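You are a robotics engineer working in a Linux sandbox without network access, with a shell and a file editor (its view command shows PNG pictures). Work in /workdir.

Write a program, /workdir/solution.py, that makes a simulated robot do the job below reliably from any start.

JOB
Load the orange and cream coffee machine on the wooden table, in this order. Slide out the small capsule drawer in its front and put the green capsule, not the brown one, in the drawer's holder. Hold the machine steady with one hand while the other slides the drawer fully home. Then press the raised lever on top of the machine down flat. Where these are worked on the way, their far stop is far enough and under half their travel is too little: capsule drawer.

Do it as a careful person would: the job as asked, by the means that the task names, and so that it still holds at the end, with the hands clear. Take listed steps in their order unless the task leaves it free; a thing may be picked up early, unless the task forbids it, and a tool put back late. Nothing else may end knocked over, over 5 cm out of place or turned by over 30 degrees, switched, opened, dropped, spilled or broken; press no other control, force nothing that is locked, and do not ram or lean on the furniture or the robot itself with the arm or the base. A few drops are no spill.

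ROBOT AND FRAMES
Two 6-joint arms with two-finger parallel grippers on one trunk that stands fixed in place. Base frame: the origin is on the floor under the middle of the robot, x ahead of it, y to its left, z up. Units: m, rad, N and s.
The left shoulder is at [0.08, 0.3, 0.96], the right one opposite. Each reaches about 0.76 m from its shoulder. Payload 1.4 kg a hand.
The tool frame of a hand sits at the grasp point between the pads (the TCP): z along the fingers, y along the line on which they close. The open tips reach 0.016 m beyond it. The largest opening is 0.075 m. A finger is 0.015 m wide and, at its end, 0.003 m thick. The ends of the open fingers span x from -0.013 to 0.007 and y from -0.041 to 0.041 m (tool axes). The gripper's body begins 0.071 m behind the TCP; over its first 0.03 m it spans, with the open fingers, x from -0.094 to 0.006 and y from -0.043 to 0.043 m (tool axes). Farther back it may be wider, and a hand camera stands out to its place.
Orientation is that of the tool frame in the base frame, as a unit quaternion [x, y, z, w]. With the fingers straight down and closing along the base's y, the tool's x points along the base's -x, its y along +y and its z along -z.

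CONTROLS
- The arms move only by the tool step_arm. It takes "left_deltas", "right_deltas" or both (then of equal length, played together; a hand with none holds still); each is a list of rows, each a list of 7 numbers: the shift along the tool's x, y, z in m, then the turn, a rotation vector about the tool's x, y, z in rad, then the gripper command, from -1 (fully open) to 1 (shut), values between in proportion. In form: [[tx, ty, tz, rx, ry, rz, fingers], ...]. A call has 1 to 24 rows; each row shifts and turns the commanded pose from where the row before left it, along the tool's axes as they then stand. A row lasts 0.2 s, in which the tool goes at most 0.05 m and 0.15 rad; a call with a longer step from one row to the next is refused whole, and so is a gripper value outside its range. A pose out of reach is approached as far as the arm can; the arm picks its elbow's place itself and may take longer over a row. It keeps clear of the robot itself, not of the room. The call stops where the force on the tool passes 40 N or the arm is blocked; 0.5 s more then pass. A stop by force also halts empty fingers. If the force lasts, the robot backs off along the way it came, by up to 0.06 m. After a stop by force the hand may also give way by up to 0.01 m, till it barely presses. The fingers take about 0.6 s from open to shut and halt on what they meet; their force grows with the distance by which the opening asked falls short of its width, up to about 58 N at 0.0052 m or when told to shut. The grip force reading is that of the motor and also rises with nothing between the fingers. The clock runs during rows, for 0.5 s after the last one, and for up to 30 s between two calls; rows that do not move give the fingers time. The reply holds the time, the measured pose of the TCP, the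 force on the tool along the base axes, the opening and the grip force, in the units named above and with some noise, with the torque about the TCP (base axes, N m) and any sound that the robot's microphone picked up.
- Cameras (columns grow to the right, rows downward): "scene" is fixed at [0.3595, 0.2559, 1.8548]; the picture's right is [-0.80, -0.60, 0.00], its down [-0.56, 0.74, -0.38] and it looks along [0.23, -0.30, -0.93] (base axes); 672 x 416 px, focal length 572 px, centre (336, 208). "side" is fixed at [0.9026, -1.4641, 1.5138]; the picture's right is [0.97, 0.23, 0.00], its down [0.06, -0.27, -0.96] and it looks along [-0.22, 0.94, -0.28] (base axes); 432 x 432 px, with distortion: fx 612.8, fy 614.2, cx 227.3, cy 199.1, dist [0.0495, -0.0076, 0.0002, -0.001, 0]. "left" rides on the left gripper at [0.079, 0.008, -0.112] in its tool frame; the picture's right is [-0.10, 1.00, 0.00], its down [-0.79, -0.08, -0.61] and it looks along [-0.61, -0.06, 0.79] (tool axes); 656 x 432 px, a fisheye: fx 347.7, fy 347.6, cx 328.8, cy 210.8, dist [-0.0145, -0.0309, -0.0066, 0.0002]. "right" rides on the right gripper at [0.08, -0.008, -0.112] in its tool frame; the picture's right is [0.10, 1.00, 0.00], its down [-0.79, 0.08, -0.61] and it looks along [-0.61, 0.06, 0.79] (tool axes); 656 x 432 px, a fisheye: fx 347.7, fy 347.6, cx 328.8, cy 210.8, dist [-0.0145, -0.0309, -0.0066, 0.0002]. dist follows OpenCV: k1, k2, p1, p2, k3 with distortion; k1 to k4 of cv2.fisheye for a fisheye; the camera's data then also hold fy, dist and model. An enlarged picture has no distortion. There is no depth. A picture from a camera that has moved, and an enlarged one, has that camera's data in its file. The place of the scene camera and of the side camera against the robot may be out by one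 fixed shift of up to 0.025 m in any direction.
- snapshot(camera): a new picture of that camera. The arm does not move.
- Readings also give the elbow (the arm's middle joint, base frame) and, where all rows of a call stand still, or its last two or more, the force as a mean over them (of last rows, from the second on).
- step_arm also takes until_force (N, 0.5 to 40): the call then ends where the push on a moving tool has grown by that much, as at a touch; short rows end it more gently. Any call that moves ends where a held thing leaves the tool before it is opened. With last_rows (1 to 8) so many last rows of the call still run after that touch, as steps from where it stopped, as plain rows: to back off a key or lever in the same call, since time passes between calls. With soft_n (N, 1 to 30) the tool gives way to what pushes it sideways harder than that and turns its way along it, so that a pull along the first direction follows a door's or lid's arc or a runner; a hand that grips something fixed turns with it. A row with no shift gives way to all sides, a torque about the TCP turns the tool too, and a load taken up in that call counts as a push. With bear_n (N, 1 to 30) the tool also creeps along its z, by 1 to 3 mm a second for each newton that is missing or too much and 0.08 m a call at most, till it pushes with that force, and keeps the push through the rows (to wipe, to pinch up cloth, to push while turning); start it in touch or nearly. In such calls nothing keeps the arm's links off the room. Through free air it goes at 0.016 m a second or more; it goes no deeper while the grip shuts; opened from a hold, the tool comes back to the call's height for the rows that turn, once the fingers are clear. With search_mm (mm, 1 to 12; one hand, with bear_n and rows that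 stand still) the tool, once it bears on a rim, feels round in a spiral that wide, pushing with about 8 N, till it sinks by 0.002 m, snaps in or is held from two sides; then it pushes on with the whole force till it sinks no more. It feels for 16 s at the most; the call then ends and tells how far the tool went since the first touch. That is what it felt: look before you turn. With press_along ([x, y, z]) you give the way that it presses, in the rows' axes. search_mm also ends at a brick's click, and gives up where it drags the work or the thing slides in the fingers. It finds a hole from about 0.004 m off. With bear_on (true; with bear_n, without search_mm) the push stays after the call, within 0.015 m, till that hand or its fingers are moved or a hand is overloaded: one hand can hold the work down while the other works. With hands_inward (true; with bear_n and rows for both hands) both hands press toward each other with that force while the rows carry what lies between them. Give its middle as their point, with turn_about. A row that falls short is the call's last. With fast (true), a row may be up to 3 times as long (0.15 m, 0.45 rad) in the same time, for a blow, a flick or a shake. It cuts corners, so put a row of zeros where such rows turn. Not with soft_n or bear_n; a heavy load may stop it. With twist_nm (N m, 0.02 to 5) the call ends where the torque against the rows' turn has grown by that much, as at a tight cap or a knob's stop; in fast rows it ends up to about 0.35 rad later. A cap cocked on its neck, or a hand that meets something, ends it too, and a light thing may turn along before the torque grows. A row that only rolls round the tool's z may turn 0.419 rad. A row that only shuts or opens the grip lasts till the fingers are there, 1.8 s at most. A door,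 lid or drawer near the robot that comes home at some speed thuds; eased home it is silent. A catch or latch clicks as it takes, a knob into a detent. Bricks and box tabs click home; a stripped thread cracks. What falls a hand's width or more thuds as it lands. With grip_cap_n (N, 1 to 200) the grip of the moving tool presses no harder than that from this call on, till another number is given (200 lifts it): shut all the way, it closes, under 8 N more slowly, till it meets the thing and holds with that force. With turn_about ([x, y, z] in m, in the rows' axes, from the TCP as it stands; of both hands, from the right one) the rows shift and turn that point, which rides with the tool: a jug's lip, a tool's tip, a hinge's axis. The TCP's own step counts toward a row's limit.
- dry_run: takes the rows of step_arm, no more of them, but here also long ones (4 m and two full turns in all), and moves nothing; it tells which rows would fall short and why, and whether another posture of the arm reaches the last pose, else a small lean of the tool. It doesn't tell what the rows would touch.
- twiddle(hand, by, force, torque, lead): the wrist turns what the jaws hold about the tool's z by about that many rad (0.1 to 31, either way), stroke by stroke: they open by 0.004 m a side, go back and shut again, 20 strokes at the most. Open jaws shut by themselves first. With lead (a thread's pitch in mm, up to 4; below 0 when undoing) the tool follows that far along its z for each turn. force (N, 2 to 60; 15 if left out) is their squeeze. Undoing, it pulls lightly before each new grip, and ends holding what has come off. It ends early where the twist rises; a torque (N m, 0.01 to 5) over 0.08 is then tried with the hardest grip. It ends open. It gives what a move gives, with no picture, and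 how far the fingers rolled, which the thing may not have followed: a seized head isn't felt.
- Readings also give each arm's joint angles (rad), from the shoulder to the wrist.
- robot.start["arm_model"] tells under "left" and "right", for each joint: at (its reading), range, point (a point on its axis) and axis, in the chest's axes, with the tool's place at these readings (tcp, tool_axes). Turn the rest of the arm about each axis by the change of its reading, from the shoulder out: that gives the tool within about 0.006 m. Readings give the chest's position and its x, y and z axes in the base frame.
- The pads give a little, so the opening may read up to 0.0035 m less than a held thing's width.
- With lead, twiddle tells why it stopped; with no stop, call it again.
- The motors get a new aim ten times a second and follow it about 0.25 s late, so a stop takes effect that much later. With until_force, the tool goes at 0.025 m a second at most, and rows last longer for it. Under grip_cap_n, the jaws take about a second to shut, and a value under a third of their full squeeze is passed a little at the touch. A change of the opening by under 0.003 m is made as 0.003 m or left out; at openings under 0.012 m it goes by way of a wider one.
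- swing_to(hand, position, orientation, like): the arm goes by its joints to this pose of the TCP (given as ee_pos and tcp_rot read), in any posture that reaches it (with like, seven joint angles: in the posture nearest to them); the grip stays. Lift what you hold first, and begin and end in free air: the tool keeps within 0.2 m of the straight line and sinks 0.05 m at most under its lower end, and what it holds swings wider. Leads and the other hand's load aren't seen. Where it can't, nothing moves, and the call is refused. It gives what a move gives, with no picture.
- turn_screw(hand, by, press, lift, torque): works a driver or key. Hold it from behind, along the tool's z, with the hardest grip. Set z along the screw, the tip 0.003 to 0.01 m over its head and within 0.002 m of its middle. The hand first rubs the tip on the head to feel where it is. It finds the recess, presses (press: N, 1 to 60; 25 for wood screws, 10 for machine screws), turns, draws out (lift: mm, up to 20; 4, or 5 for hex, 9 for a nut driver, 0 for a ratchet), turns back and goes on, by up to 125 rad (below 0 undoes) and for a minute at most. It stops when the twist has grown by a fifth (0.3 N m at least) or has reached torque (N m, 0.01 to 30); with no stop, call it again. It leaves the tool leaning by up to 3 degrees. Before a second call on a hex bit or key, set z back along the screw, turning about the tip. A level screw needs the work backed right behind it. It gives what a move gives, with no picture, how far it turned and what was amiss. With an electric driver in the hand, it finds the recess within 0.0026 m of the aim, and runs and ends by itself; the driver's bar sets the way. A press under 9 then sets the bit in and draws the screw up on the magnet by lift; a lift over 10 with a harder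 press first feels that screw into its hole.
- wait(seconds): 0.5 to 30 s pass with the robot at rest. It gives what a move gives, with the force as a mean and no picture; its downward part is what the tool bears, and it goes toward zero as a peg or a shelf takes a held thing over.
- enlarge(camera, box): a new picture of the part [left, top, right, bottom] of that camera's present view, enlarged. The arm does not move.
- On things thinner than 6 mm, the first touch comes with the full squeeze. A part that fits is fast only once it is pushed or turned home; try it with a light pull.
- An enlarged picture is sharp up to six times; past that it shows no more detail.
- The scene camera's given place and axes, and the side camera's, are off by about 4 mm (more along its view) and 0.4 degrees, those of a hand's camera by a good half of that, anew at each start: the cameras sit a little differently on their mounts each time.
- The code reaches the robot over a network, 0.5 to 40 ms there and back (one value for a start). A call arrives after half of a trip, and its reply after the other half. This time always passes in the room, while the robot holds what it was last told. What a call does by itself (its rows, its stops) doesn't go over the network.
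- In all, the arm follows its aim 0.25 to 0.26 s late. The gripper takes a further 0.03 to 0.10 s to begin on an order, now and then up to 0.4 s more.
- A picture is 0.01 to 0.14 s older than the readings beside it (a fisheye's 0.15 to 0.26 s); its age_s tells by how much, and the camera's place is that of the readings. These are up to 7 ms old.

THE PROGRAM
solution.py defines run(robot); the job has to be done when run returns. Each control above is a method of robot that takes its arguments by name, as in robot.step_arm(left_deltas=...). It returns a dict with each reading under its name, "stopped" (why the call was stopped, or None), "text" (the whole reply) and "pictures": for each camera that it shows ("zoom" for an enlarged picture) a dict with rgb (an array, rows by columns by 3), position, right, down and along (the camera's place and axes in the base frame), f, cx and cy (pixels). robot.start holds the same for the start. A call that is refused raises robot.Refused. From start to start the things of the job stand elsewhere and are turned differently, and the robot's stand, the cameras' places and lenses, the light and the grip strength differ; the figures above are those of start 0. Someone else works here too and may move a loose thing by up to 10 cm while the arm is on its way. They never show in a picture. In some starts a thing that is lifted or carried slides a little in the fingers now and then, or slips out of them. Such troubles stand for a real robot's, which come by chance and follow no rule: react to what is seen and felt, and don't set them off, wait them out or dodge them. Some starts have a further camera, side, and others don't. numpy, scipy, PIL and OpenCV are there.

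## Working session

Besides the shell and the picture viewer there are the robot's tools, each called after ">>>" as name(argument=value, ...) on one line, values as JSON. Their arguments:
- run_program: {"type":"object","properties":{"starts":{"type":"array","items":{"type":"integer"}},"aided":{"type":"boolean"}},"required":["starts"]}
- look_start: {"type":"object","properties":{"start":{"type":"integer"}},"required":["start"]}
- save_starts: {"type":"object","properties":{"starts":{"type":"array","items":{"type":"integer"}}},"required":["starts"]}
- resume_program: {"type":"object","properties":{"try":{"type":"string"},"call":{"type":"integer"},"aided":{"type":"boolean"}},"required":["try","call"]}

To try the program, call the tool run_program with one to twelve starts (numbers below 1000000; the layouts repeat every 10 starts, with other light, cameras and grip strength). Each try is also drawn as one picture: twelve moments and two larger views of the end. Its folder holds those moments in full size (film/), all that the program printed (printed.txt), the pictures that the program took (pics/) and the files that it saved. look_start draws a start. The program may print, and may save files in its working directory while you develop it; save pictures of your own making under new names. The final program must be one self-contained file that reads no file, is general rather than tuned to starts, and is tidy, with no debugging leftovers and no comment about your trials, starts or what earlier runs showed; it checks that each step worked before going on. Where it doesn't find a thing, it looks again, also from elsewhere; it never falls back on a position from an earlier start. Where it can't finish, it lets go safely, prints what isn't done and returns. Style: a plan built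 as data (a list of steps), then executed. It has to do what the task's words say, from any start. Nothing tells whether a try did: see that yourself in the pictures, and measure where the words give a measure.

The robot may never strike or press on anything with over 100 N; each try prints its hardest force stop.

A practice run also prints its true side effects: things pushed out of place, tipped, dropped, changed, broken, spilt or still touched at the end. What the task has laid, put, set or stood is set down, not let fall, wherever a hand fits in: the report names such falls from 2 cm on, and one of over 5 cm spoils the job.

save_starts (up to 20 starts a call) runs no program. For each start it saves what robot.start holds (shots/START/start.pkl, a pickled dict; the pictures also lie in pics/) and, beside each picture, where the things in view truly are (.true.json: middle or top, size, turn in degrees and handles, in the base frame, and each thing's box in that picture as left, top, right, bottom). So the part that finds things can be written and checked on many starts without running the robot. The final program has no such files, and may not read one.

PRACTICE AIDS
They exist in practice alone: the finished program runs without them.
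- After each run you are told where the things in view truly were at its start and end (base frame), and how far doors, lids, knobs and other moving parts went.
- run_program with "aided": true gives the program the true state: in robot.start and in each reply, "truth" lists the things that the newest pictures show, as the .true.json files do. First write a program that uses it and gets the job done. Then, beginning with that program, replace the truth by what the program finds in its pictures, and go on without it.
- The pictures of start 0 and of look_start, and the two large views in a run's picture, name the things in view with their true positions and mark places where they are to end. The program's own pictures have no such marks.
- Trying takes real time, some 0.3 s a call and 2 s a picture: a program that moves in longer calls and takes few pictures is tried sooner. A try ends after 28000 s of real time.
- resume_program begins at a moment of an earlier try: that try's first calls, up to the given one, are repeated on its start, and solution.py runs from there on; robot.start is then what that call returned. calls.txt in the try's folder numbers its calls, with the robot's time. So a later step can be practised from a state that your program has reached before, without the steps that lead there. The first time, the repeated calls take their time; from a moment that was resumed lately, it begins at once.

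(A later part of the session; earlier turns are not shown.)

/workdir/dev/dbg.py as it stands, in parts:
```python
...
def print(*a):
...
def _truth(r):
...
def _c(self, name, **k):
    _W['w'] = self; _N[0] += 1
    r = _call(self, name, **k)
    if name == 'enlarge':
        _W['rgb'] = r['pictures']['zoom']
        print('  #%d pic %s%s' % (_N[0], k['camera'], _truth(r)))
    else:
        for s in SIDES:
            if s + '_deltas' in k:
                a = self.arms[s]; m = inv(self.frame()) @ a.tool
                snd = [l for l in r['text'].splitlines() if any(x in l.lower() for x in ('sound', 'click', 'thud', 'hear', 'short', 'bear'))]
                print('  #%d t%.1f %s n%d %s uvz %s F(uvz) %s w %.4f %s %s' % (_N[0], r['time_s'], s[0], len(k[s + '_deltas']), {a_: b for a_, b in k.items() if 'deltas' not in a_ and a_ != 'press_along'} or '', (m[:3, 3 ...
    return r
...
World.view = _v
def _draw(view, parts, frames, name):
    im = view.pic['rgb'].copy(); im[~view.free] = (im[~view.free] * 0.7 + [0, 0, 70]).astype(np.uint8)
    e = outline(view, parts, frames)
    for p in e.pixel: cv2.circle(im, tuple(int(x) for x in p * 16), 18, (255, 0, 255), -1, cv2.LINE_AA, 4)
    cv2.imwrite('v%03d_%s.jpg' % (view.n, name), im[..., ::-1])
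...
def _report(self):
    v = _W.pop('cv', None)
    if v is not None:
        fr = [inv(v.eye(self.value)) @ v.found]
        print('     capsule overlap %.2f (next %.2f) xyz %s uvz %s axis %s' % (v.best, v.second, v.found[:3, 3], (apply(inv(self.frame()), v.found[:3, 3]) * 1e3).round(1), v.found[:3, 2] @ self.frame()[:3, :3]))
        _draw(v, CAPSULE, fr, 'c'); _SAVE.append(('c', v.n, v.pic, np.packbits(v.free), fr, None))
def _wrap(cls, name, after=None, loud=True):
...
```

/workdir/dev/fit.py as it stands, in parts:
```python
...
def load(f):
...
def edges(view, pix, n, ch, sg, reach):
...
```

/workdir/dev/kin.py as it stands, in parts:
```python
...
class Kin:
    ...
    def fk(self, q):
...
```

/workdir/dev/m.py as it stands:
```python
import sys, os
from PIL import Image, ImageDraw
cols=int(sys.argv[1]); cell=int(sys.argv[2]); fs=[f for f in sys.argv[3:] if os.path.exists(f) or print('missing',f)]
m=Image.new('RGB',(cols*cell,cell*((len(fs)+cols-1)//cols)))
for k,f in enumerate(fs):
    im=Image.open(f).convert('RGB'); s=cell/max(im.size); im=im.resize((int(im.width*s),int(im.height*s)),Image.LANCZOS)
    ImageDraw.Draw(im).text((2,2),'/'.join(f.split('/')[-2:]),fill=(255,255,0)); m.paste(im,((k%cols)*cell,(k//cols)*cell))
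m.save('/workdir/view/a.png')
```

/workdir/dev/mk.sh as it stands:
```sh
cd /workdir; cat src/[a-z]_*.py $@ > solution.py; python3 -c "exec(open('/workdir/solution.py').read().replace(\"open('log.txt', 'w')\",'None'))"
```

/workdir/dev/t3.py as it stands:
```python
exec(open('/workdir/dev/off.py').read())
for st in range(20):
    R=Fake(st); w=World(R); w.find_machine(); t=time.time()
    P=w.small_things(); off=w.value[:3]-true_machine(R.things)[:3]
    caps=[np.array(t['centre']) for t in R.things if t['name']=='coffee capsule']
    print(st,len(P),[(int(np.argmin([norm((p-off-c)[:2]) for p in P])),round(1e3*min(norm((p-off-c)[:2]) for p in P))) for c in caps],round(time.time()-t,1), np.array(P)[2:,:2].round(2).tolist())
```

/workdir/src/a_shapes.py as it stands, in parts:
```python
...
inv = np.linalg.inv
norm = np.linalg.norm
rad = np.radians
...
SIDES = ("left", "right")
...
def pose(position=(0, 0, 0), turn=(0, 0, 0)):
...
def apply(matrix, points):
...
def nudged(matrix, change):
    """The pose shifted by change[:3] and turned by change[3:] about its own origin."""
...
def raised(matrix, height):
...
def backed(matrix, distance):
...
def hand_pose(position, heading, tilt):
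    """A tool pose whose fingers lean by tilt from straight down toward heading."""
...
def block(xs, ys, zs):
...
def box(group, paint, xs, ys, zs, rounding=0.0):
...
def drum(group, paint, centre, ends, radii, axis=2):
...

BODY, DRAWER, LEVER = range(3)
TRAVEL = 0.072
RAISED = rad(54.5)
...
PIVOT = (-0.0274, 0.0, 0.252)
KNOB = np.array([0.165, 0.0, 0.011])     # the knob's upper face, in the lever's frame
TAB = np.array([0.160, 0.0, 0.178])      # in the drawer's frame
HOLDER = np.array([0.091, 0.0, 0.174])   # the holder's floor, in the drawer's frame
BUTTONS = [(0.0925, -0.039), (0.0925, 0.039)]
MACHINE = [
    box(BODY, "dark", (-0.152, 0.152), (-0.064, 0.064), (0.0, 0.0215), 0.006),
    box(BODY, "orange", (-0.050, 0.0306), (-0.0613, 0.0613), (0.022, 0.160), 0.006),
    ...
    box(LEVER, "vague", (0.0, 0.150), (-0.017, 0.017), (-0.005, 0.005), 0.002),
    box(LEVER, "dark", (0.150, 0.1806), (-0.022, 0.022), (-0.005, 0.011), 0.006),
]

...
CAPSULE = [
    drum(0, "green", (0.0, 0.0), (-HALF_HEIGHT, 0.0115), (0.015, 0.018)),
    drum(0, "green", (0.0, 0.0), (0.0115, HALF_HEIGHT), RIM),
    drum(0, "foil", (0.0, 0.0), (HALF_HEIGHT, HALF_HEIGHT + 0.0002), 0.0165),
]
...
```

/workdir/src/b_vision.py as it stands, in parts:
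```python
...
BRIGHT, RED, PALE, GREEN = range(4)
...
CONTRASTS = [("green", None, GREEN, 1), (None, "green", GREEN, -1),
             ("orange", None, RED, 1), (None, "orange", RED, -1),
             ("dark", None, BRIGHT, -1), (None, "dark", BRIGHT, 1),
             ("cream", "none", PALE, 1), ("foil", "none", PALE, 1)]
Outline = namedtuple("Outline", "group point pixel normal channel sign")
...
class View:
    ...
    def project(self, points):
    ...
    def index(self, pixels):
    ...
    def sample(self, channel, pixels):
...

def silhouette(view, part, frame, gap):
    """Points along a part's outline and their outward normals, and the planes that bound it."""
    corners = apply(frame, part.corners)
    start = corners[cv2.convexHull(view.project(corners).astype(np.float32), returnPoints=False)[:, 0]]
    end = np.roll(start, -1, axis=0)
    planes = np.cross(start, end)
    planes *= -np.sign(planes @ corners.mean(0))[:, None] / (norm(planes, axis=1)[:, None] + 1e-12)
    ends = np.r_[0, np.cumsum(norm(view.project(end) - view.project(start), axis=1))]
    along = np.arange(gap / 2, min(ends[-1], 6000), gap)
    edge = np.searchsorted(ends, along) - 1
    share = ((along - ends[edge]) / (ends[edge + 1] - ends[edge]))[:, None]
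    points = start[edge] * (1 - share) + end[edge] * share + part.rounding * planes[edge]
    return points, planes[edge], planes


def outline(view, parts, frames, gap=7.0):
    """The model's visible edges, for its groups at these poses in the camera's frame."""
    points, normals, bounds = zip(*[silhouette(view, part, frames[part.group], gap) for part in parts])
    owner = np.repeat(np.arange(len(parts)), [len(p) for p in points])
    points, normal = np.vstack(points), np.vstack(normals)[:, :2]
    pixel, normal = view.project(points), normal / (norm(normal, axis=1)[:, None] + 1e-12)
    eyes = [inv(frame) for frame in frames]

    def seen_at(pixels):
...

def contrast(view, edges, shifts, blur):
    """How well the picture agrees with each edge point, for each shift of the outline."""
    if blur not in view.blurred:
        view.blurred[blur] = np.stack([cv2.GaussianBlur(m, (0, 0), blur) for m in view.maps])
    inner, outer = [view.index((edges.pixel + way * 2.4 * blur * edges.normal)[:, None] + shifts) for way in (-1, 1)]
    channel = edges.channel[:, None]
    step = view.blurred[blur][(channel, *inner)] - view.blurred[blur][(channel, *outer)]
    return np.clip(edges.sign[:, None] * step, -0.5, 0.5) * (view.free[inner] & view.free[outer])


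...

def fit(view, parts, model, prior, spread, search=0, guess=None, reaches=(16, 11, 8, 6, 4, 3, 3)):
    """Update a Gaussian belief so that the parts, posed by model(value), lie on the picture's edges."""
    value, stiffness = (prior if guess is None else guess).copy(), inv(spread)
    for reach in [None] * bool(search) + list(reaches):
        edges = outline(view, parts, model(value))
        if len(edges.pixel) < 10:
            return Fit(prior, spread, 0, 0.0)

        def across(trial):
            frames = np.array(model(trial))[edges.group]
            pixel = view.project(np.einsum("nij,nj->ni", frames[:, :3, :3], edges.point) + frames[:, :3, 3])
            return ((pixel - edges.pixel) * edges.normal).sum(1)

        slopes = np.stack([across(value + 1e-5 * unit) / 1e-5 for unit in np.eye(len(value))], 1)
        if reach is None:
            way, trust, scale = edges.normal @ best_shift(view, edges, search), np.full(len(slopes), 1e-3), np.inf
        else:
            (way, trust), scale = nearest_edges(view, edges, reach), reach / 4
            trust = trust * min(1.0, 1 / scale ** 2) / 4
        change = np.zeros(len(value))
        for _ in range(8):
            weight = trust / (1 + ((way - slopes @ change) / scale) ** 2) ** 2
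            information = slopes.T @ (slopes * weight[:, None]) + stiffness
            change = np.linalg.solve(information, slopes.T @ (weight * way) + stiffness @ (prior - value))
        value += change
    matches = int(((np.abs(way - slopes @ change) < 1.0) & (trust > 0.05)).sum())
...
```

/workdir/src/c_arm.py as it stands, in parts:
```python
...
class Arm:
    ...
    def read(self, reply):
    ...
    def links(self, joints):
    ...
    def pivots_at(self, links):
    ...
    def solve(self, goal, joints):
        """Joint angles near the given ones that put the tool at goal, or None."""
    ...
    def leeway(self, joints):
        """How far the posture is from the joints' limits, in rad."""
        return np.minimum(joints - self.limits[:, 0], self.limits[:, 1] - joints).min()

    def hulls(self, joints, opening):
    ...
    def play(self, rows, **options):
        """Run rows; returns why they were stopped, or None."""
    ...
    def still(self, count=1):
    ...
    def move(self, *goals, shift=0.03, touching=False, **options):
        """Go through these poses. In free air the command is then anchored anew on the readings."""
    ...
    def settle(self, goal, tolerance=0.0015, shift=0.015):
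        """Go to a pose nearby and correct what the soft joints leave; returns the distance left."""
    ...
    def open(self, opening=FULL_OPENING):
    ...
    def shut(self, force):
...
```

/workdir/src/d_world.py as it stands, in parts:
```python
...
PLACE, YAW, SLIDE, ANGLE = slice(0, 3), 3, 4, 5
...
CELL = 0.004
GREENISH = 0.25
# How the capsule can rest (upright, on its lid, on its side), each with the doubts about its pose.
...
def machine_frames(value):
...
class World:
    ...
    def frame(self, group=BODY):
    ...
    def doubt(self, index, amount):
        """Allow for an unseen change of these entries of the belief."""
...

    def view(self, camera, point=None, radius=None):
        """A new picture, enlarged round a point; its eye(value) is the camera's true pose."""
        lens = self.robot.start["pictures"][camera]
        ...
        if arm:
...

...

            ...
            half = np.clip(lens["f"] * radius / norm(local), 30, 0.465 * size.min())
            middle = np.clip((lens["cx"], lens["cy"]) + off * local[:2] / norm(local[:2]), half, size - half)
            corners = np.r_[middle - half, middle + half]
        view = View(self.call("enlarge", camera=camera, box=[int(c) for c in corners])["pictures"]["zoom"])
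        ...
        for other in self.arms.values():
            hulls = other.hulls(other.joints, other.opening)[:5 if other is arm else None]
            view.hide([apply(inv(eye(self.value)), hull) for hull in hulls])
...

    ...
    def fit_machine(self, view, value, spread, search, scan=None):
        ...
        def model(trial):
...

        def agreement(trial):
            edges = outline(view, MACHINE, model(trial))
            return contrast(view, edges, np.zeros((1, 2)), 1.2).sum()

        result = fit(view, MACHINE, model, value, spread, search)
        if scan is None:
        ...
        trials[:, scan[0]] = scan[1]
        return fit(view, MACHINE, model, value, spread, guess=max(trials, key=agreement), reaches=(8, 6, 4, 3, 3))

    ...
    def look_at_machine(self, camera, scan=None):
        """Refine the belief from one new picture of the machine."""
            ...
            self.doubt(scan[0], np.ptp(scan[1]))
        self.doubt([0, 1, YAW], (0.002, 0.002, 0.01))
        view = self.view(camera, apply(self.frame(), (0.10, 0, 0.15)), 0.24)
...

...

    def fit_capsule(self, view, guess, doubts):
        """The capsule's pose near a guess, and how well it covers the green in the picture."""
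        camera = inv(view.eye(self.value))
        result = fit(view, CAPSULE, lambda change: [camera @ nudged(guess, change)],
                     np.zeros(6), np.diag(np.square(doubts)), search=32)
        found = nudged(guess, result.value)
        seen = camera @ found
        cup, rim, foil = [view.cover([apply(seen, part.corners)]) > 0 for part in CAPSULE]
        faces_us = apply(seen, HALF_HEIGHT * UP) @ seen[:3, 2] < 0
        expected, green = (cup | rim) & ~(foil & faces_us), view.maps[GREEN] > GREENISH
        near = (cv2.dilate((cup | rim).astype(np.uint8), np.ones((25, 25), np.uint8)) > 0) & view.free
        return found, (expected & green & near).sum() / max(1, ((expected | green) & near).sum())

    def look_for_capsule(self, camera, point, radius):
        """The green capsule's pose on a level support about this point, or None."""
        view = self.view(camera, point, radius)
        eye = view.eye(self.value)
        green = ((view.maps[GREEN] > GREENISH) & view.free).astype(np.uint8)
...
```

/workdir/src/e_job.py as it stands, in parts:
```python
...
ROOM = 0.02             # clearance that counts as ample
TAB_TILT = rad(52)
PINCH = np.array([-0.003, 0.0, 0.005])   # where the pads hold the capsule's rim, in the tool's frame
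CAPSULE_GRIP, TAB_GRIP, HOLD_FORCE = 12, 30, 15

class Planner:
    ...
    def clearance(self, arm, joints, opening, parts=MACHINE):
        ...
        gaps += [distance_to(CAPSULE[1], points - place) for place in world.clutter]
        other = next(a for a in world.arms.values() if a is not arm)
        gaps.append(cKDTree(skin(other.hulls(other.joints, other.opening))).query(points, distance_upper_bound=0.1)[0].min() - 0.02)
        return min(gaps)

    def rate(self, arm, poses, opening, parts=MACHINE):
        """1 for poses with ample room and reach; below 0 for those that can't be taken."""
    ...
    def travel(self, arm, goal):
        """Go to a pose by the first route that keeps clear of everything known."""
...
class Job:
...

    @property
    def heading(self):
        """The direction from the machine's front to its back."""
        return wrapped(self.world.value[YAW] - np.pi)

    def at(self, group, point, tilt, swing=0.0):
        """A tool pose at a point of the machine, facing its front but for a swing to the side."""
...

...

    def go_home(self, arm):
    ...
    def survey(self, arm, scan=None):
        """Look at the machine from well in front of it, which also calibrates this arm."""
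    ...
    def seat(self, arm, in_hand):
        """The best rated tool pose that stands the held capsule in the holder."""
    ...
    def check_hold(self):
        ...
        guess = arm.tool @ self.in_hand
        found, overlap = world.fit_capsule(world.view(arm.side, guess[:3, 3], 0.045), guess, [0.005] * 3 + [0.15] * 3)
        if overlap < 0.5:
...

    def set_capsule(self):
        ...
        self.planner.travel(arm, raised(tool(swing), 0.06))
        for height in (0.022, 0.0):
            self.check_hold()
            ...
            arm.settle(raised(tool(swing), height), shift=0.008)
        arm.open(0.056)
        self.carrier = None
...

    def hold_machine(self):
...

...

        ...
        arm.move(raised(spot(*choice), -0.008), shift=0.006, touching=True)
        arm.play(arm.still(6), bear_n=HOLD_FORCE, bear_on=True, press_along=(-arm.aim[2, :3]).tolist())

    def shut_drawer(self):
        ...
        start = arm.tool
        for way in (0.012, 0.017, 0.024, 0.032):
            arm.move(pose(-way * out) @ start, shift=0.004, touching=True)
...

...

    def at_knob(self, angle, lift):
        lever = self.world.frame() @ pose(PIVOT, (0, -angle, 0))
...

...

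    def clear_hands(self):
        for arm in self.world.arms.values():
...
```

```bash
cd /workdir; python3 - <<'E'
s=open('src/b_vision.py').read()
a=s.index('def outline'); b=s.index('def contrast')
s=s[:a]+'''class Drawing:
    """A model as a view would show it, with its groups at these poses in the camera's frame."""

    def __init__(self, view, parts, frames):
        self.view, self.parts = view, parts
        self.eyes = np.array([inv(frame) for frame in frames])
        self.paints = np.array([part.paint for part in parts] + ["none"])
        self.points, self.normals, self.bounds = zip(*[silhouette(view, part, frames[part.group]) for part in parts])

    def seen_at(self, pixels):
        """The index of the nearest part at each pixel, -1 for none."""
        rays = self.view.rays(pixels)
        depth, who = np.full(len(rays), np.inf), np.full(len(rays), -1)
        for k, (part, planes) in enumerate(zip(self.parts, self.bounds)):
            eye = self.eyes[part.group]
            slabs = (np.array([part.low, part.high]) - eye[:3, 3])[:, None] / (rays @ eye[:3, :3].T + 1e-12)
            enter, leave = slabs.min(0).max(1), slabs.max(0).min(1)
            hit = (0 < enter) & (enter < np.minimum(leave, depth))
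            hit &= (rays @ planes.T).max(1) * enter < part.rounding + 1e-5
            depth[hit], who[hit] = enter[hit], k
        return who

    def outline(self, groups):
        """Points on the visible edges of these groups."""
        owner = np.repeat(np.arange(len(self.parts)), [len(points) for points in self.points])
        group = np.array([part.group for part in self.parts])[owner]
        points, normal = np.vstack(self.points), np.vstack(self.normals)[:, :2]
        pixel = self.view.project(points)
        keep = np.isin(group, groups) & (points[:, 2] > 0.01) & ((pixel > 4) & (pixel < self.view.size - 5)).all(1)
        owner, group, points, pixel = owner[keep], group[keep], points[keep], pixel[keep]
        normal = normal[keep] / norm(normal[keep], axis=1)[:, None]
        inside, outside = self.paints[owner], self.paints[self.seen_at(pixel + 3 * normal)]
        channel, sign = np.zeros(len(owner), int), np.zeros(len(owner))
        for near, far, colour, way in CONTRASTS[::-1]:
            match = ((inside == near) | (near is None)) & ((outside == far) | (far is None))
            channel[match], sign[match] = colour, way
        keep = (sign != 0) & (inside != outside) & (inside != "vague") & ((outside != "vague") | (inside == "green"))
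        keep &= self.seen_at(pixel - 3 * normal) == owner
        local = np.einsum("nij,nj->ni", self.eyes[group, :3], np.c_[points, np.ones(len(points))])
        return Outline(*[field[keep] for field in (group, local, pixel, normal, channel, sign)])


'''+s[b:]
s=s.replace("def silhouette(view, part, frame, gap):","def silhouette(view, part, frame, gap=7.0):")
s=s.replace('''def fit(view, parts, model, prior, spread, search=0, guess=None, reaches=(16, 11, 8, 6, 4, 3, 3)):
    """Update a Gaussian belief so that the parts, posed by model(value), lie on the picture's edges."""''','''def fit(view, parts, groups, model, prior, spread, search=0, guess=None, reaches=(16, 11, 8, 6, 4, 3, 3)):
    """Update a Gaussian belief so that these groups, posed by model(value), lie on the picture's edges."""''')
s=s.replace("edges = outline(view, parts, model(value))","edges = Drawing(view, parts, model(value)).outline(groups)")
open('src/b_vision.py','w').write(s)

s=open('src/a_shapes.py').read()
s=s.replace("BODY, DRAWER, LEVER = range(3)","BODY, DRAWER, LEVER, LOOSE = range(4)")
s=s.replace('drum(0, "green"','drum(LOOSE, "green"').replace('drum(0, "foil"','drum(LOOSE, "foil"').replace("0.0002), 0.0165)","0.0002), 0.017)")
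s=s.replace("KNOB = np.array([0.165, 0.0, 0.011])     # the knob's upper face, in the lever's frame\n","")
s=s.replace('''    box(LEVER, "dark", (0.150, 0.1806), (-0.022, 0.022), (-0.005, 0.011), 0.006),
]''','''    KNOB,
]''').replace("MACHINE = [\n",'''KNOB = box(LEVER, "dark", (0.150, 0.1806), (-0.022, 0.022), (-0.005, 0.011), 0.006)
MACHINE = [
''')
open('src/a_shapes.py','w').write(s)

s=open('src/c_arm.py').read()
s=s.replace('''        """How far the posture is from the joints' limits, in rad."""
        return np.minimum(joints - self.limits[:, 0], self.limits[:, 1] - joints).min()
''','''        """How far the posture is from the joints' limits and from a stretched elbow, in rad."""
        upper, fore = np.diff(self.pivots_at(self.links(joints))[1:4], axis=0)
        bend = np.arccos(upper @ fore / norm(upper) / norm(fore))
        return min(bend - 0.2, *(joints - self.limits[:, 0]), *(self.limits[:, 1] - joints))
''')
open('src/c_arm.py','w').write(s)

s=open('src/d_world.py').read()
s=s.replace("edges = outline(view, MACHINE, model(trial))","edges = Drawing(view, MACHINE, model(trial)).outline(groups)")
s=s.replace("        result = fit(view, MACHINE, model, value, spread, search)","        groups = (BODY, DRAWER, LEVER)\n        result = fit(view, MACHINE, groups, model, value, spread, search)")
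s=s.replace("return fit(view, MACHINE, model, value, spread, guess","return fit(view, MACHINE, groups, model, value, spread, guess")
s=s.replace("self.doubt([0, 1, YAW], (0.002, 0.002, 0.01))","self.doubt([0, 1, YAW, SLIDE, ANGLE], (0.002, 0.002, 0.01, 0.003, 0.01))")
s=s.replace('''            middle = np.clip((lens["cx"], lens["cy"]) + off * local[:2] / norm(local[:2]), half, size - half)
''','''            border = half + (0.1 * size[0] if arm else 0, 0)
            middle = np.clip((lens["cx"], lens["cy"]) + off * local[:2] / norm(local[:2]), border, size - border)
''').replace("border = half + (0.1 * size[0] if arm else 0, 0)","border = half + np.array([0.1 * size[0] if arm else 0, 0])")
s=s.replace('''    def view(self, camera, point=None, radius=None):''','''    def view(self, camera, point=None, radius=None, fingers=True):''')
s=s.replace("[:5 if other is arm else None]","[:5 * fingers if other is arm else None]")
a=s.index('    def fit_capsule'); b=s.index('    def look_for_capsule')
s=s[:a]+'''    def fit_capsule(self, view, guess, doubts):
        """The capsule's pose near a guess, and how well it explains the green in the picture (0 to 1)."""
        camera = inv(view.eye(self.value))
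        frames = [camera @ frame for frame in machine_frames(self.value)]
        parts = CAPSULE + [part for part in MACHINE if part.group != LEVER]
        result = fit(view, parts, [LOOSE], lambda change: frames + [camera @ nudged(guess, change)],
                     np.zeros(6), np.diag(np.square(doubts)), search=32)
        found = nudged(guess, result.value)
        window = view.project(apply(camera @ found, block(*[(-0.022, 0.022)] * 3)))
        low, high = np.clip([window.min(0), window.max(0)], 0, view.size - 1)
        pixels = np.stack(np.meshgrid(*np.linspace(low, high, 70).T), -1).reshape(-1, 2)
        pixels = pixels[view.free[view.index(pixels)]]
        drawing = Drawing(view, parts, frames + [camera @ found])
        expected, green = drawing.paints[drawing.seen_at(pixels)] == "green", view.sample(GREEN, pixels) > GREENISH
        return found, (result.share + (expected & green).sum() / max(1, (expected | green).sum())) / 2

'''+s[b:]
s=s.replace("GREENISH = 0.25","GREENISH = 0.2")
open('src/d_world.py','w').write(s)

s=open('src/e_job.py').read()
s=s.replace("world.view(arm.side, guess[:3, 3], 0.045)","world.view(arm.side, guess[:3, 3], 0.045, fingers=False)")
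a=s.index('        for height in (0.022, 0.0):'); b=s.index('        arm.open(0.056)')
s=s[:a]+'''        for height in (0.024, 0.019):
            self.check_hold()
            world.look_at_machine(arm.side)
            rating, swing, tool = self.seat(arm, self.in_hand)
            arm.settle(raised(tool(swing), height), shift=0.008)
        arm.move(raised(tool(swing), 0.009), shift=0.005)
        arm.move(raised(tool(swing), 0.003), shift=0.005)
'''+s[b:]
a=s.index('    def at_knob'); b=s.index('    def clear_hands')
s=s[:a]+'''    def at_knob(self, angle, tilt, swing):
        """The tool pose in which the underside of the shut fingers lies on the lever's knob."""
        tilt = END_TILT + (tilt - END_TILT) * max(angle, 0) / RAISED
        corners = apply(self.world.frame() @ pose(PIVOT, (0, -angle, 0)), KNOB.corners)
        tool = hand_pose(corners.mean(0), self.heading + swing, tilt)
        return tool @ pose((apply(inv(tool), corners)[:, 0].min() - KNOB.rounding - 0.006, 0, 0.008))

    def press_lever(self):
        world = self.world
        angle = world.value[ANGLE]
        parts = [part for part in MACHINE if part.group != LEVER]
        choices = []
        for arm, tilt, swing in itertools.product(world.arms.values(), rad([70, 80, 90, 100]), rad([0, 15, 30, 45, 60])):
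            swing *= -arm.outward
            poses = [raised(self.at_knob(angle, tilt, swing), 0.025)] + [self.at_knob(a, tilt, swing) for a in (angle / 2, 0.15)]
            rating = self.planner.rate(arm, poses, 0.0, parts)
            choices.append((rating - 0.5 * tilt - 0.4 * abs(swing), rating, arm, tilt, swing))
        _, rating, arm, tilt, swing = max(choices, key=lambda choice: choice[0])
        print("lever", rating, arm.side, np.degrees([tilt, swing]))
        self.go_home(arm.other)
        self.survey(arm)
        arm.shut(TAB_GRIP)
        self.planner.travel(arm, backed(raised(self.at_knob(angle, tilt, swing), 0.025), 0.06))
        world.view(arm.side, apply(world.frame(LEVER), KNOB.corners[0]), 0.2)
        arm.move(raised(self.at_knob(angle, tilt, swing), 0.025))
        for angle in rad([54, 45, 35, 25, 15, 5, -3, -10, -17]):
            arm.move(self.at_knob(angle, tilt, swing), shift=0.008, touching=True)
            world.view("scene", apply(world.frame(), (0.1, 0, 0.2)), 0.2)
        arm.move(raised(self.at_knob(0, tilt, swing), 0.05))
        arm.open()
        self.survey(arm, scan=(ANGLE, np.linspace(0, RAISED, 19)))

'''+s[b:]
s=s.replace("TAB_TILT = rad(52)\n","TAB_TILT = rad(52)\nEND_TILT = rad(75)\n")
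s=s.replace("        other = next(a for a in world.arms.values() if a is not arm)\n","        other = arm.other\n")
s=s.replace("for way in (0.012, 0.017, 0.024, 0.032):","for way in (0.010, 0.014, 0.018, 0.022):")
s=s.replace("arm.play(arm.still(6), bear_n","arm.play(arm.still(20), bear_n")
open('src/e_job.py','w').write(s)
s=open('src/c_arm.py').read()
s=s.replace('''    @property
    def joints(self):''','''    @property
    def other(self):
        return self.world.arms[SIDES[self.side == SIDES[0]]]

    @property
    def joints(self):''')
open('src/c_arm.py','w').write(s)
s=open('dev/dbg.py').read()
s=s.replace("def _draw(view, parts, frames, name):","def _draw(view, parts, frames, name, groups=(0, 1, 2)):").replace("e = outline(view, parts, frames)","e = Drawing(view, parts, frames).outline(groups)")
s=s.replace("fr = [inv(v.eye(self.value)) @ v.found]","fr = [inv(v.eye(self.value)) @ f for f in machine_frames(self.value) + [v.found]]").replace("_draw(v, CAPSULE, fr, 'c')","_draw(v, CAPSULE + MACHINE, fr, 'c', [3])")
s=s.replace("        _W['rgb'] = r['pictures']['zoom']\n        print('  #%d pic %s%s' % (_N[0], k['camera'], _truth(r)))","""        _W['rgb'] = r['pictures']['zoom']; cv2.imwrite('p%03d.jpg' % _N[0], _W['rgb']['rgb'][..., ::-1])
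        new = [x for x in _truth(r).replace(', ', ',').split() if x not in _W.get('seen', [])]; _W['seen'] = [x for x in _W.get('seen', []) if x[0] == 'C' or x[:2] not in [y[:2] for y in new]] + new
        print('  #%d pic %s' % (_N[0], k['camera']), *new)""")
open('dev/dbg.py','w').write(s)
E
sh dev/mk.sh dev/dbg.py; python3 dev/t3.py | head -2
```

```text
0 3 [(0, 3), (2, 2)] 0.1 [[0.49, -0.24]]
1 4 [(0, 2), (2, 9)] 0.1 [[0.39, -0.22], [0.59, 0.43]]
```

>>> run_program(starts=[0,8], aided=true)

```text
start 0: the program ran to its end; ended at 31 s after 23 calls; force stops 0; side effects: none; picture: runs/009_start0/film.png
truly, at the start (base frame, m): capsule drawer middle [0.576, 0.042, 0.924], slid to 0.0 (shut 0.0, open 0.072); coffee capsule middle [0.506, -0.181, 0.764], turned -28.0 degrees; capsule holder top [0.599, 0.037, 0.924], turned -103.0 degrees; capsule coffee machine middle [0.687, 0.017, 0.871], turned -103.0 degrees; piercing lever middle [0.66, 0.023, 1.079], turned to 54.3 degrees (shut 0.0, open 55.0); crumb of crust middle [0.428, 0.244, 0.753], turned -46.0 degrees; crumb of crust middle [0.405, 0.228, 0.751], turned 22.0 degrees; crumb of crust middle [0.45, 0.224, 0.752], turned -113.0 degrees; crumb of crust middle [0.475, 0.24, 0.752], turned 180.0 degrees; coffee capsule middle [0.5, -0.24, 0.764], turned -180.0 degrees; napkin middle [0.477, 0.387, 0.751], its own corners [[0.62, 0.525, 0.751], [0.36, 0.532, 0.753], [0.345, 0.266, 0.751], [0.605, 0.259, 0.752]], 100% lying open; short coffee button middle [0.606, 0.075, 0.995], slid to -0.0 (shut 0.0, open 0.002); mandarin middle [0.708, 0.27, 0.779], turned 180.0 degrees; fruit bowl middle [0.75, 0.27, 0.779], turned -180.0 degrees; long coffee button middle [0.588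, -0.001, 0.995], slid to -0.0 (shut 0.0, open 0.002); mandarin middle [0.763, 0.242, 0.778], turned 180.0 degrees
truly, at the end (base frame, m): capsule drawer middle [0.508, 0.057, 0.924], slid to 0.0695 (shut 0.0, open 0.072); coffee capsule middle [0.525, -0.127, 0.765], turned -32.0 degrees; capsule holder top [0.531, 0.052, 0.924], turned -103.0 degrees; capsule coffee machine middle [0.687, 0.017, 0.871], turned -103.0 degrees; piercing lever middle [0.66, 0.023, 1.079], turned to 54.3 degrees (shut 0.0, open 55.0); coffee capsule middle [0.5, -0.24, 0.764], turned -180.0 degrees; crumb of crust middle [0.428, 0.244, 0.753], turned -46.0 degrees; crumb of crust middle [0.405, 0.228, 0.751], turned 22.0 degrees; crumb of crust middle [0.45, 0.224, 0.752], turned -113.0 degrees; crumb of crust middle [0.475, 0.24, 0.752], turned 180.0 degrees; napkin middle [0.477, 0.387, 0.751], its own corners [[0.62, 0.525, 0.751], [0.36, 0.532, 0.753], [0.345, 0.266, 0.751], [0.605, 0.259, 0.752]], 100% lying open; long coffee button middle [0.588, -0.001, 0.995], slid to -0.0 (shut 0.0, open 0.002); short coffee button middle [0.606, 0.075, 0.995], slid to -0.0 (shut 0.0, open 0.002); coffee machine tank middle [0.804, -0.015, 0.877], turned 167.0 degrees; mandarin middle [0.708, 0.27, 0.779], turned 180.0 degrees; fruit bowl middle [0.75, 0.27, 0.779], turned -180.0 degrees
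truly, parts that move: capsule drawer slides from 0 (shut) to 72 (open) mm: 0 at the start, 0 to 69.5 on the way, 69.5 at the end; piercing lever turns from 0 (shut) to 55 (open) degrees: 54.3 at the start, 54.3 to 54.3 on the way, 54.3 at the end; short coffee button slides from 0 (shut) to 2 (open) mm: -0 at the start, -0 to -0 on the way, -0 at the end; long coffee button slides from 0 (shut) to 2 (open) mm: -0 at the start, -0 to -0 on the way, -0 at the end
EXC Trouble('the capsule is no longer where it was')

start 8: the program ran to its end; ended at 147 s after 122 calls; force stops 0; side effects: none; picture: runs/009_start8/film.png
truly, at the start (base frame, m): capsule drawer middle [0.552, -0.026, 0.924], slid to 0.0001 (shut 0.0, open 0.072); coffee capsule middle [0.404, -0.208, 0.764], turned 95.0 degrees; capsule holder top [0.572, -0.039, 0.924], turned -124.0 degrees; capsule coffee machine middle [0.647, -0.09, 0.871], turned -124.0 degrees; piercing lever middle [0.624, -0.075, 1.079], turned to 54.3 degrees (shut 0.0, open 55.0); coffee capsule middle [0.4, -0.29, 0.764], turned -180.0 degrees; napkin middle [0.377, 0.337, 0.751], its own corners [[0.52, 0.475, 0.751], [0.26, 0.482, 0.753], [0.245, 0.216, 0.751], [0.505, 0.209, 0.752]], 100% lying open; crumb of crust middle [0.375, 0.19, 0.752], turned 180.0 degrees; crumb of crust middle [0.328, 0.194, 0.753], turned -46.0 degrees; crumb of crust middle [0.35, 0.174, 0.752], turned -113.0 degrees; crumb of crust middle [0.305, 0.178, 0.751], turned 22.0 degrees; mandarin middle [0.608, 0.22, 0.779], turned 180.0 degrees; fruit bowl middle [0.65, 0.22, 0.779], turned -180.0 degrees; mandarin middle [0.672, 0.249, 0.779], turned -179.0 degrees; long coffee button middle [0.548, -0.07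, 0.995], slid to -0.0 (shut 0.0, open 0.002); baguette middle [0.65, 0.43, 0.776], turned 180.0 degrees
truly, at the end (base frame, m): capsule drawer middle [0.552, -0.026, 0.924], slid to 0.0 (shut 0.0, open 0.072); coffee capsule middle [0.568, -0.038, 0.939], turned 93.0 degrees; capsule holder top [0.572, -0.039, 0.924], turned -124.0 degrees; capsule coffee machine middle [0.647, -0.09, 0.871], turned -124.0 degrees; piercing lever middle [0.624, -0.074, 1.079], turned to 53.9 degrees (shut 0.0, open 55.0); coffee capsule middle [0.4, -0.29, 0.764], turned -180.0 degrees; napkin middle [0.377, 0.337, 0.751], its own corners [[0.52, 0.475, 0.751], [0.26, 0.482, 0.753], [0.245, 0.216, 0.751], [0.505, 0.209, 0.752]], 100% lying open; crumb of crust middle [0.328, 0.194, 0.753], turned -46.0 degrees; crumb of crust middle [0.375, 0.19, 0.752], turned 180.0 degrees; crumb of crust middle [0.35, 0.174, 0.752], turned -113.0 degrees; crumb of crust middle [0.305, 0.178, 0.751], turned 22.0 degrees; long coffee button middle [0.548, -0.07, 0.995], slid to -0.0 (shut 0.0, open 0.002); mandarin middle [0.608, 0.22, 0.779], turned 180.0 degrees; fruit bowl middle [0.65, 0.22, 0.779], turned -180.0 degrees; short coffee button middle [0.592, -0.006, 0.995], slid to -0.0 (shut 0.0, open 0.002); mandarin middle [0.672, 0.249, 0.779], turned -179.0 degrees
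truly, parts that move: capsule drawer slides from 0 (shut) to 72 (open) mm: 0.1 at the start, -0 to 69.5 on the way, 0 at the end; piercing lever turns from 0 (shut) to 55 (open) degrees: 54.3 at the start, 53.9 to 54.7 on the way, 53.9 at the end; long coffee button slides from 0 (shut) to 2 (open) mm: -0 at the start, -0 to -0 on the way, -0 at the end; short coffee button slides from 0 (shut) to 2 (open) mm: -0 at the start, -0 to -0 on the way, -0 at the end
```

```bash
cd /workdir/runs/009_start8; sed -n '/> set_capsule/,$p' log.txt | cut -c1-170
```

```text
> set_capsule
  #34 t47.2 r n11  uvz [164.9   1.  254.6] F(uvz) [ 3.5 11.6 -5.8] w 0.0372  
  #35 pic right C=[0.509,-0.004,0.991]/4
     capsule overlap 0.68 (next -1.00) xyz [ 0.506 -0.003  0.992] uvz [162.9   3.3 241.3] axis [-0.01  -0.013  1.   ]
     in hand [ 8.1 -2.6 10.6] [-0.68   0.002 -0.733]
  #36 pic right C=[0.51,-0.002,0.996]/3
     machine fit n 95 share 0.54 s 0.0701 lev 54.4 corr [-1.6  2.   0.8]
  #37 t49.2 r n4  uvz [163.2  -3.6 227. ] F(uvz) [-2.9 -8.4  2.7] w 0.0372  
  #38 t50.2 r n2  uvz [162.3  -2.9 227.3] F(uvz) [-1.5 -0.6 -0.5] w 0.0372  
  #39 t51.1 r n2  uvz [164.1  -2.7 224.8] F(uvz) [-1.4 -6.9  2.1] w 0.0372  
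  #40 t52.1 r n2  uvz [163.   -1.  227.2] F(uvz) [ 1.4  6.5 -4.7] w 0.0372  
     settled [ 0.1 -1.1 -1.4]
  #41 pic right C=[0.512,0.002,0.965]/3
     capsule overlap 0.67 (next -1.00) xyz [0.51  0.    0.965] uvz [161.2   0.9 214.1] axis [ 0.005 -0.028  1.   ]
     in hand [ 8.1 -2.4 10.4] [-0.682  0.031 -0.731]
  #42 pic right
     machine fit n 105 share 0.60 s 0.0701 lev 54.4 corr [ 1.  -1.9  0.8]
  #43 t53.9 r n3  uvz [162.   -1.3 217.4] F(uvz) [-0.7 -4.6  1.1] w 0.0372  
  #44 t54.8 r n2  uvz [164.6  -2.4 219.1] F(uvz) [ 0.2  1.1 -2.2] w 0.0372  
  #45 t55.8 r n2  uvz [161.6  -0.8 226.4] F(uvz) [ 0.8  3.6 -1.6] w 0.0372  
  #46 t57.1 r n4  uvz [163.5  -2.7 219.3] F(uvz) [0.7 2.4 0.9] w 0.0372  
     settled [-0.7  1.2  1.3]
  #47 t58.2 r n3  uvz [162.5  -1.2 211.7] F(uvz) [-0.8 -6.7  2. ] w 0.0372  
  #48 t59.4 r n3  uvz [162.   -0.7 204.7] F(uvz) [-1.6 -8.8  3.4] w 0.0372  
  #49 t60.7 r n3  uvz [161.6  -1.1 205.1] F(uvz) [-1.7 -8.8  2.6] w 0.0562  
  #50 t62.0 r n4  uvz [161.7  -1.  245.1] F(uvz) [ 0.6  2.  -1.7] w 0.0562  
  #51 t63.4 r n3  uvz [162.   -1.2 245. ] F(uvz) [ 1.7  5.6 -2.4] w 0.0749  
> survey right
  #52 t65.4 r n7  uvz [304.6  40.1 258.4] F(uvz) [ 0.8 -5.1  2.4] w 0.0749  
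  #53 pic right s=0.0692 C=[0.511,0.001,0.939]/0 lev=54.4
     machine fit n 86 share 0.59 s 0.0694 lev 54.4 corr [ 1.5  0.8 -1.8]
  #54 pic right
     capsule overlap 0.73 (next 0.38) xyz [0.505 0.001 0.942] uvz [166.7   2.2 190.7] axis [0.011 0.    1.   ]
seat (array([-6.456,  1.678,  2.225]), np.float64(0.9999401579513321))
> hold_machine
> survey right
  #55 t67.8 r n2  uvz [300.7  43.5 259.3] F(uvz) [ 1.5 -5.3  3.1] w 0.0749  
  #56 pic right
     machine fit n 89 share 0.59 s 0.0696 lev 54.4 corr [ 1.4 -1.1 -0.1]
  #57 t71.5 r n2 {'grip_cap_n': 30} uvz [302.   43.4 258. ] F(uvz) [ 1.  -3.5  0.9] w 0.0000  
  #58 t72.4 r n2 {'grip_cap_n': 30} uvz [301.9  43.5 258.4] F(uvz) [ 0.8 -2.8  0.6] w 0.0000  
hold 1.0 [55. 85.] 0.02
  #59 t75.4 r n11  uvz [ 17.4  56.2 298.1] F(uvz) [ 7.7  5.1 -4. ] w 0.0000  
  #60 pic right
     machine fit n 144 share 0.71 s 0.0683 lev 54.4 corr [-7.1  5.5  4.5]
  #61 t77.1 r n4  uvz [ 25.9  56.6 259.3] F(uvz) [-7.  -4.5  1.8] w 0.0000  
  #62 t78.0 r n2  uvz [ 20.   56.2 268.7] F(uvz) [ 1.7 -0.4 -1.7] w 0.0000  
  #63 t79.1 r n2  uvz [ 22.7  55.7 261.5] F(uvz) [-1.1 -0.6 -0.1] w 0.0000  
  #64 t80.1 r n2  uvz [ 20.8  57.1 266.8] F(uvz) [ 4.1  3.2 -2.5] w 0.0000  
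     settled [ 0.3 -1.  -2.3]
  #65 t81.6 r n5  uvz [ 18.   51.2 258.4] F(uvz) [-4.  -3.4  3.2] w 0.0000  
  #66 t86.2 r n20 {'bear_n': 15, 'bear_on': True} uvz [  0.3  28.2 251.9] F(uvz) [-3.8 -3.4  8.1] w 0.0000  
> shut_drawer
> grip_tab
> survey left
  #67 t88.6 l n9  uvz [311.8  -0.3 258.5] F(uvz) [ 2.4 -1.3 -2.3] w 0.0749  
  #68 pic left
     machine fit n 138 share 0.74 s 0.0686 lev 54.5 corr [-1.5 -2.4  0.8]
  #69 t90.2 l n4  uvz [264.2   0.  205.3] F(uvz) [0.8 0.3 1.9] w 0.0749  
  #70 pic left
     machine fit n 143 share 0.80 s 0.0687 lev 54.5 corr [-0.6 -0.1  1.5]
  #71 t91.9 l n4  uvz [227.9  -0.4 179.7] F(uvz) [2.  0.  0.1] w 0.0749  
  #72 t92.8 l n2  uvz [227.7   0.4 179.2] F(uvz) [-0.5 -0.6  2.7] w 0.0749  
  #73 t93.8 l n2  uvz [229.8  -0.9 176.5] F(uvz) [ 0.1 -0.2  0.5] w 0.0749  
  #74 t94.7 l n2  uvz [227.8   0.1 178.2] F(uvz) [-1.  -0.3  1. ] w 0.0749  
     settled [ 1.  -0.1 -0.2]
  #75 t96.8 l n2 {'grip_cap_n': 30} uvz [227.8  -0.8 178.2] F(uvz) [-0.  -0.3  0.8] w 0.0437  
  #76 t97.8 l n2 {'grip_cap_n': 30} uvz [227.8  -0.8 178.2] F(uvz) [ 0.5 -0.5  0.3] w 0.0437  
  #77 t100.1 l n9  uvz [173.5  -1.7 176.6] F(uvz) [ 5.9 -1.7 -0.4] w 0.0437  
  #78 t101.5 l n4  uvz [163.1  -1.8 176.8] F(uvz) [ 4.6 -1.7 -0.7] w 0.0437  
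  #79 pic scene s=0.0039 C=[0.565,-0.036,0.939]/0 lev=54.6
  #80 t102.5 l n2  uvz [159.4  -1.9 176.8] F(uvz) [ 6.5 -1.  -0.1] w 0.0437  ['heard: click']
  #81 pic scene s=-0.0000 C=[0.568,-0.038,0.939]/0
  #82 t103.7 l n3  uvz [159.2  -1.5 176.6] F(uvz) [ 8.1 -1.9  0.4] w 0.0437  
  #83 pic scene
  #84 t104.9 l n3  uvz [159.1  -1.9 176.6] F(uvz) [10.1 -1.6  1.9] w 0.0437  
  #85 pic scene
  #86 t105.9 l n2  uvz [159.8  -1.9 176.9] F(uvz) [-6.8 -0.4  0. ] w 0.0437  
> leave_tab
  #87 t107.2 l n3  uvz [160.2  -0.8 176.7] F(uvz) [-5.6 -0.9  0.2] w 0.0749  
  #88 t108.4 l n3  uvz [198.3  -0.2 208.9] F(uvz) [-4.2 -1.   0. ] w 0.0749  
> survey left
  #89 t109.8 l n4  uvz [244.7   0.6 259.9] F(uvz) [ 3.7 -0.1 -3.5] w 0.0749  
  #90 pic left s=0.0001 lev=54.7
     machine fit n 115 share 0.66 s -0.0000 lev 54.4 corr [ 0.3  2.5 -3.4]
> release_machine
  #91 t111.9 r n5  uvz [  3.5  32.9 257. ] F(uvz) [ 4.4  3.9 -1.3] w 0.0000  
  #92 t114.9 r n12  uvz [130.3 340.5 247.2] F(uvz) [-0.4  0.4  0.2] w 0.0000  
> press_lever
lever 1.0 left [90. -0.]
> survey left
  #93 t116.5 l n2  uvz [243.2  -1.3 258.6] F(uvz) [-3.4  0.1  0.8] w 0.0749  
  #94 pic left s=0.0000
     machine fit n 130 share 0.67 s 0.0005 lev 54.4 corr [-0.6  0.5  1.5]
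  #95 t120.1 l n2 {'grip_cap_n': 30} uvz [244.   -2.6 258.9] F(uvz) [-2.5  0.5  0.2] w 0.0000  
  #96 t121.0 l n2 {'grip_cap_n': 30} uvz [244.   -2.6 258.9] F(uvz) [-1.8  0.3 -0.2] w 0.0000  
  #97 t123.5 l n9  uvz [118.4   2.1 434. ] F(uvz) [ 8. -0. -4.] w 0.0000  
  #98 pic left
  #99 t124.9 l n4  uvz [ 60.   -1.8 436.4] F(uvz) [ 5.2  0.3 -2.8] w 0.0000  
  #100 t126.2 l n4  uvz [ 57.5   0.2 413.3] F(uvz) [-4.   0.2  3. ] w 0.0000  
  #101 pic scene lev=54.5
  #102 t127.8 l n5  uvz [ 75.   -0.4 411.7] F(uvz) [-9.3  0.2  3.1] w 0.0000  
  #103 pic scene lev=54.3
  #104 t129.6 l n6  uvz [ 94.8   2.1 406. ] F(uvz) [-2.8 -0.8  3.5] w 0.0000  
  #105 pic scene lev=53.9
  #106 t131.2 l n5  uvz [112.    0.2 352.3] F(uvz) [-0.1  0.   0.9] w 0.0000  
  #107 pic scene
  #108 t133.1 l n6  uvz [120.4  -0.3 309.9] F(uvz) [0.4 0.5 1.7] w 0.0000  
  #109 pic scene
  #110 t134.7 l n5  uvz [124.9  -0.6 280.9] F(uvz) [0.7 0.4 1.2] w 0.0000  
  #111 pic scene
  #112 t136.2 l n4  uvz [125.2   1.5 257.9] F(uvz) [ 0.9 -0.1  1.4] w 0.0000  
  #113 pic scene
  #114 t137.6 l n4  uvz [120.8  -0.6 252.9] F(uvz) [0.  0.5 2.9] w 0.0000  
  #115 pic scene
  #116 t139.0 l n4  uvz [110.9   0.8 250.6] F(uvz) [2.4 0.2 5.2] w 0.0000  
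  #117 pic scene
  #118 t140.6 l n5  uvz [125.5  -1.6 318.5] F(uvz) [ 1.7  0.2 -2.8] w 0.0000  
  #119 t142.2 l n3  uvz [125.5  -1.8 318.5] F(uvz) [ 0.8  0.1 -2. ] w 0.0745  
> survey left
  #120 t143.9 l n6  uvz [244.3   0.9 255.9] F(uvz) [-3.6  0.9 -0.4] w 0.0745  
  #121 pic left
     machine fit n 121 share 0.62 s 0.0003 lev 51.0 corr [-0.4  0.   0.4]
> clear_hands
  #122 t147.3 l n11  uvz [ 462.4 -158.5  251.9] F(uvz) [-1.8 -0.7  2.1] w 0.0745  
belief [ 0.645 -0.089  0.749  2.549  0.     0.889 -0.006  0.005 -0.013  0.001  0.003  0.002 -0.018  0.025 -0.013  0.053 -0.017 -0.029  0.015  0.007 -0.006  0.035  0.033 -
```

```bash
cd /workdir; python3 - <<'E'
import sys; sys.path.insert(0,'dev')
from fit import *
np.set_printoptions(precision=2)
for st in (6,13,29):
    LOG,PICS,am=pickle.load(open(f'runs/007_start{st}/log.pkl','rb'))
    for side in ('left','right'):
        k=Kin(am[side],np.array([0,0,.96])); D=[]
        for tag,sd,cp,cR,p,R,q,f,tq,w in LOG:
            if sd!=side: continue
            pc,Rc,Pp,Ax=k.fk(q); J=np.vstack([np.cross(Ax,pc-Pp).T,Ax.T])
            D.append((J,np.linalg.solve(J,np.r_[cp-p,Rot.from_matrix(cR@R.T).as_rotvec()]),f,tq))
        for name,fn in (('full',lambda J:np.linalg.inv(J.T)[:3]),('pos',lambda J:np.linalg.pinv(J[:3].T))):
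            A=np.vstack([np.c_[-fn(J)*e,fn(J)] for J,e,f,t in D]); b=np.concatenate([d[2] for d in D])
            x=np.linalg.lstsq(A,b,rcond=None)[0]; print(st,side,name,x[:6],'rms',b.std().round(2),(b-A@x).std().round(2))
E
cd runs/009_start8; python3 ../../dev/m.py 4 420 p098.jpg p101.jpg p105.jpg p079.jpg v035_c.jpg v054_c.jpg v060_m.jpg v121_m.jpg
```

```text
6 left full [ 34.8   72.02  15.31 -10.76  -6.86   6.82] rms 3.15 1.96
6 left pos [ -29.59   51.51  133.95   57.25 -112.6   282.57] rms 3.15 2.29
6 right full [28.71 53.11 30.6  12.47  6.99 -8.51] rms 2.13 1.21
6 right pos [  8.49  37.54  71.58  -9.97 -92.56 -77.93] rms 2.13 1.51
13 left full [51.05 57.65 45.98 -7.8   4.04  9.21] rms 3.31 1.74
13 left pos [  19.07   43.33  210.29   75.61 -125.1    43.83] rms 3.31 1.94
13 right full [ 47.37  50.8   25.94  11.99 -12.68   0.05] rms 2.65 1.77
13 right pos [ -61.97   48.7   131.8    32.4  -194.01  261.02] rms 2.65 1.9
29 left full [ 88.03  69.66  38.97   5.28 -63.71   5.8 ] rms 2.75 1.44
29 left pos [231.15  27.71 194.87  63.75 406.52 583.9 ] rms 2.75 1.61
29 right full [27.57 58.33 21.45  2.47  9.31 15.93] rms 2.78 1.99
29 right pos [ -10.94   42.65  136.75   25.03 -161.18 -180.44] rms 2.78 2.21
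```

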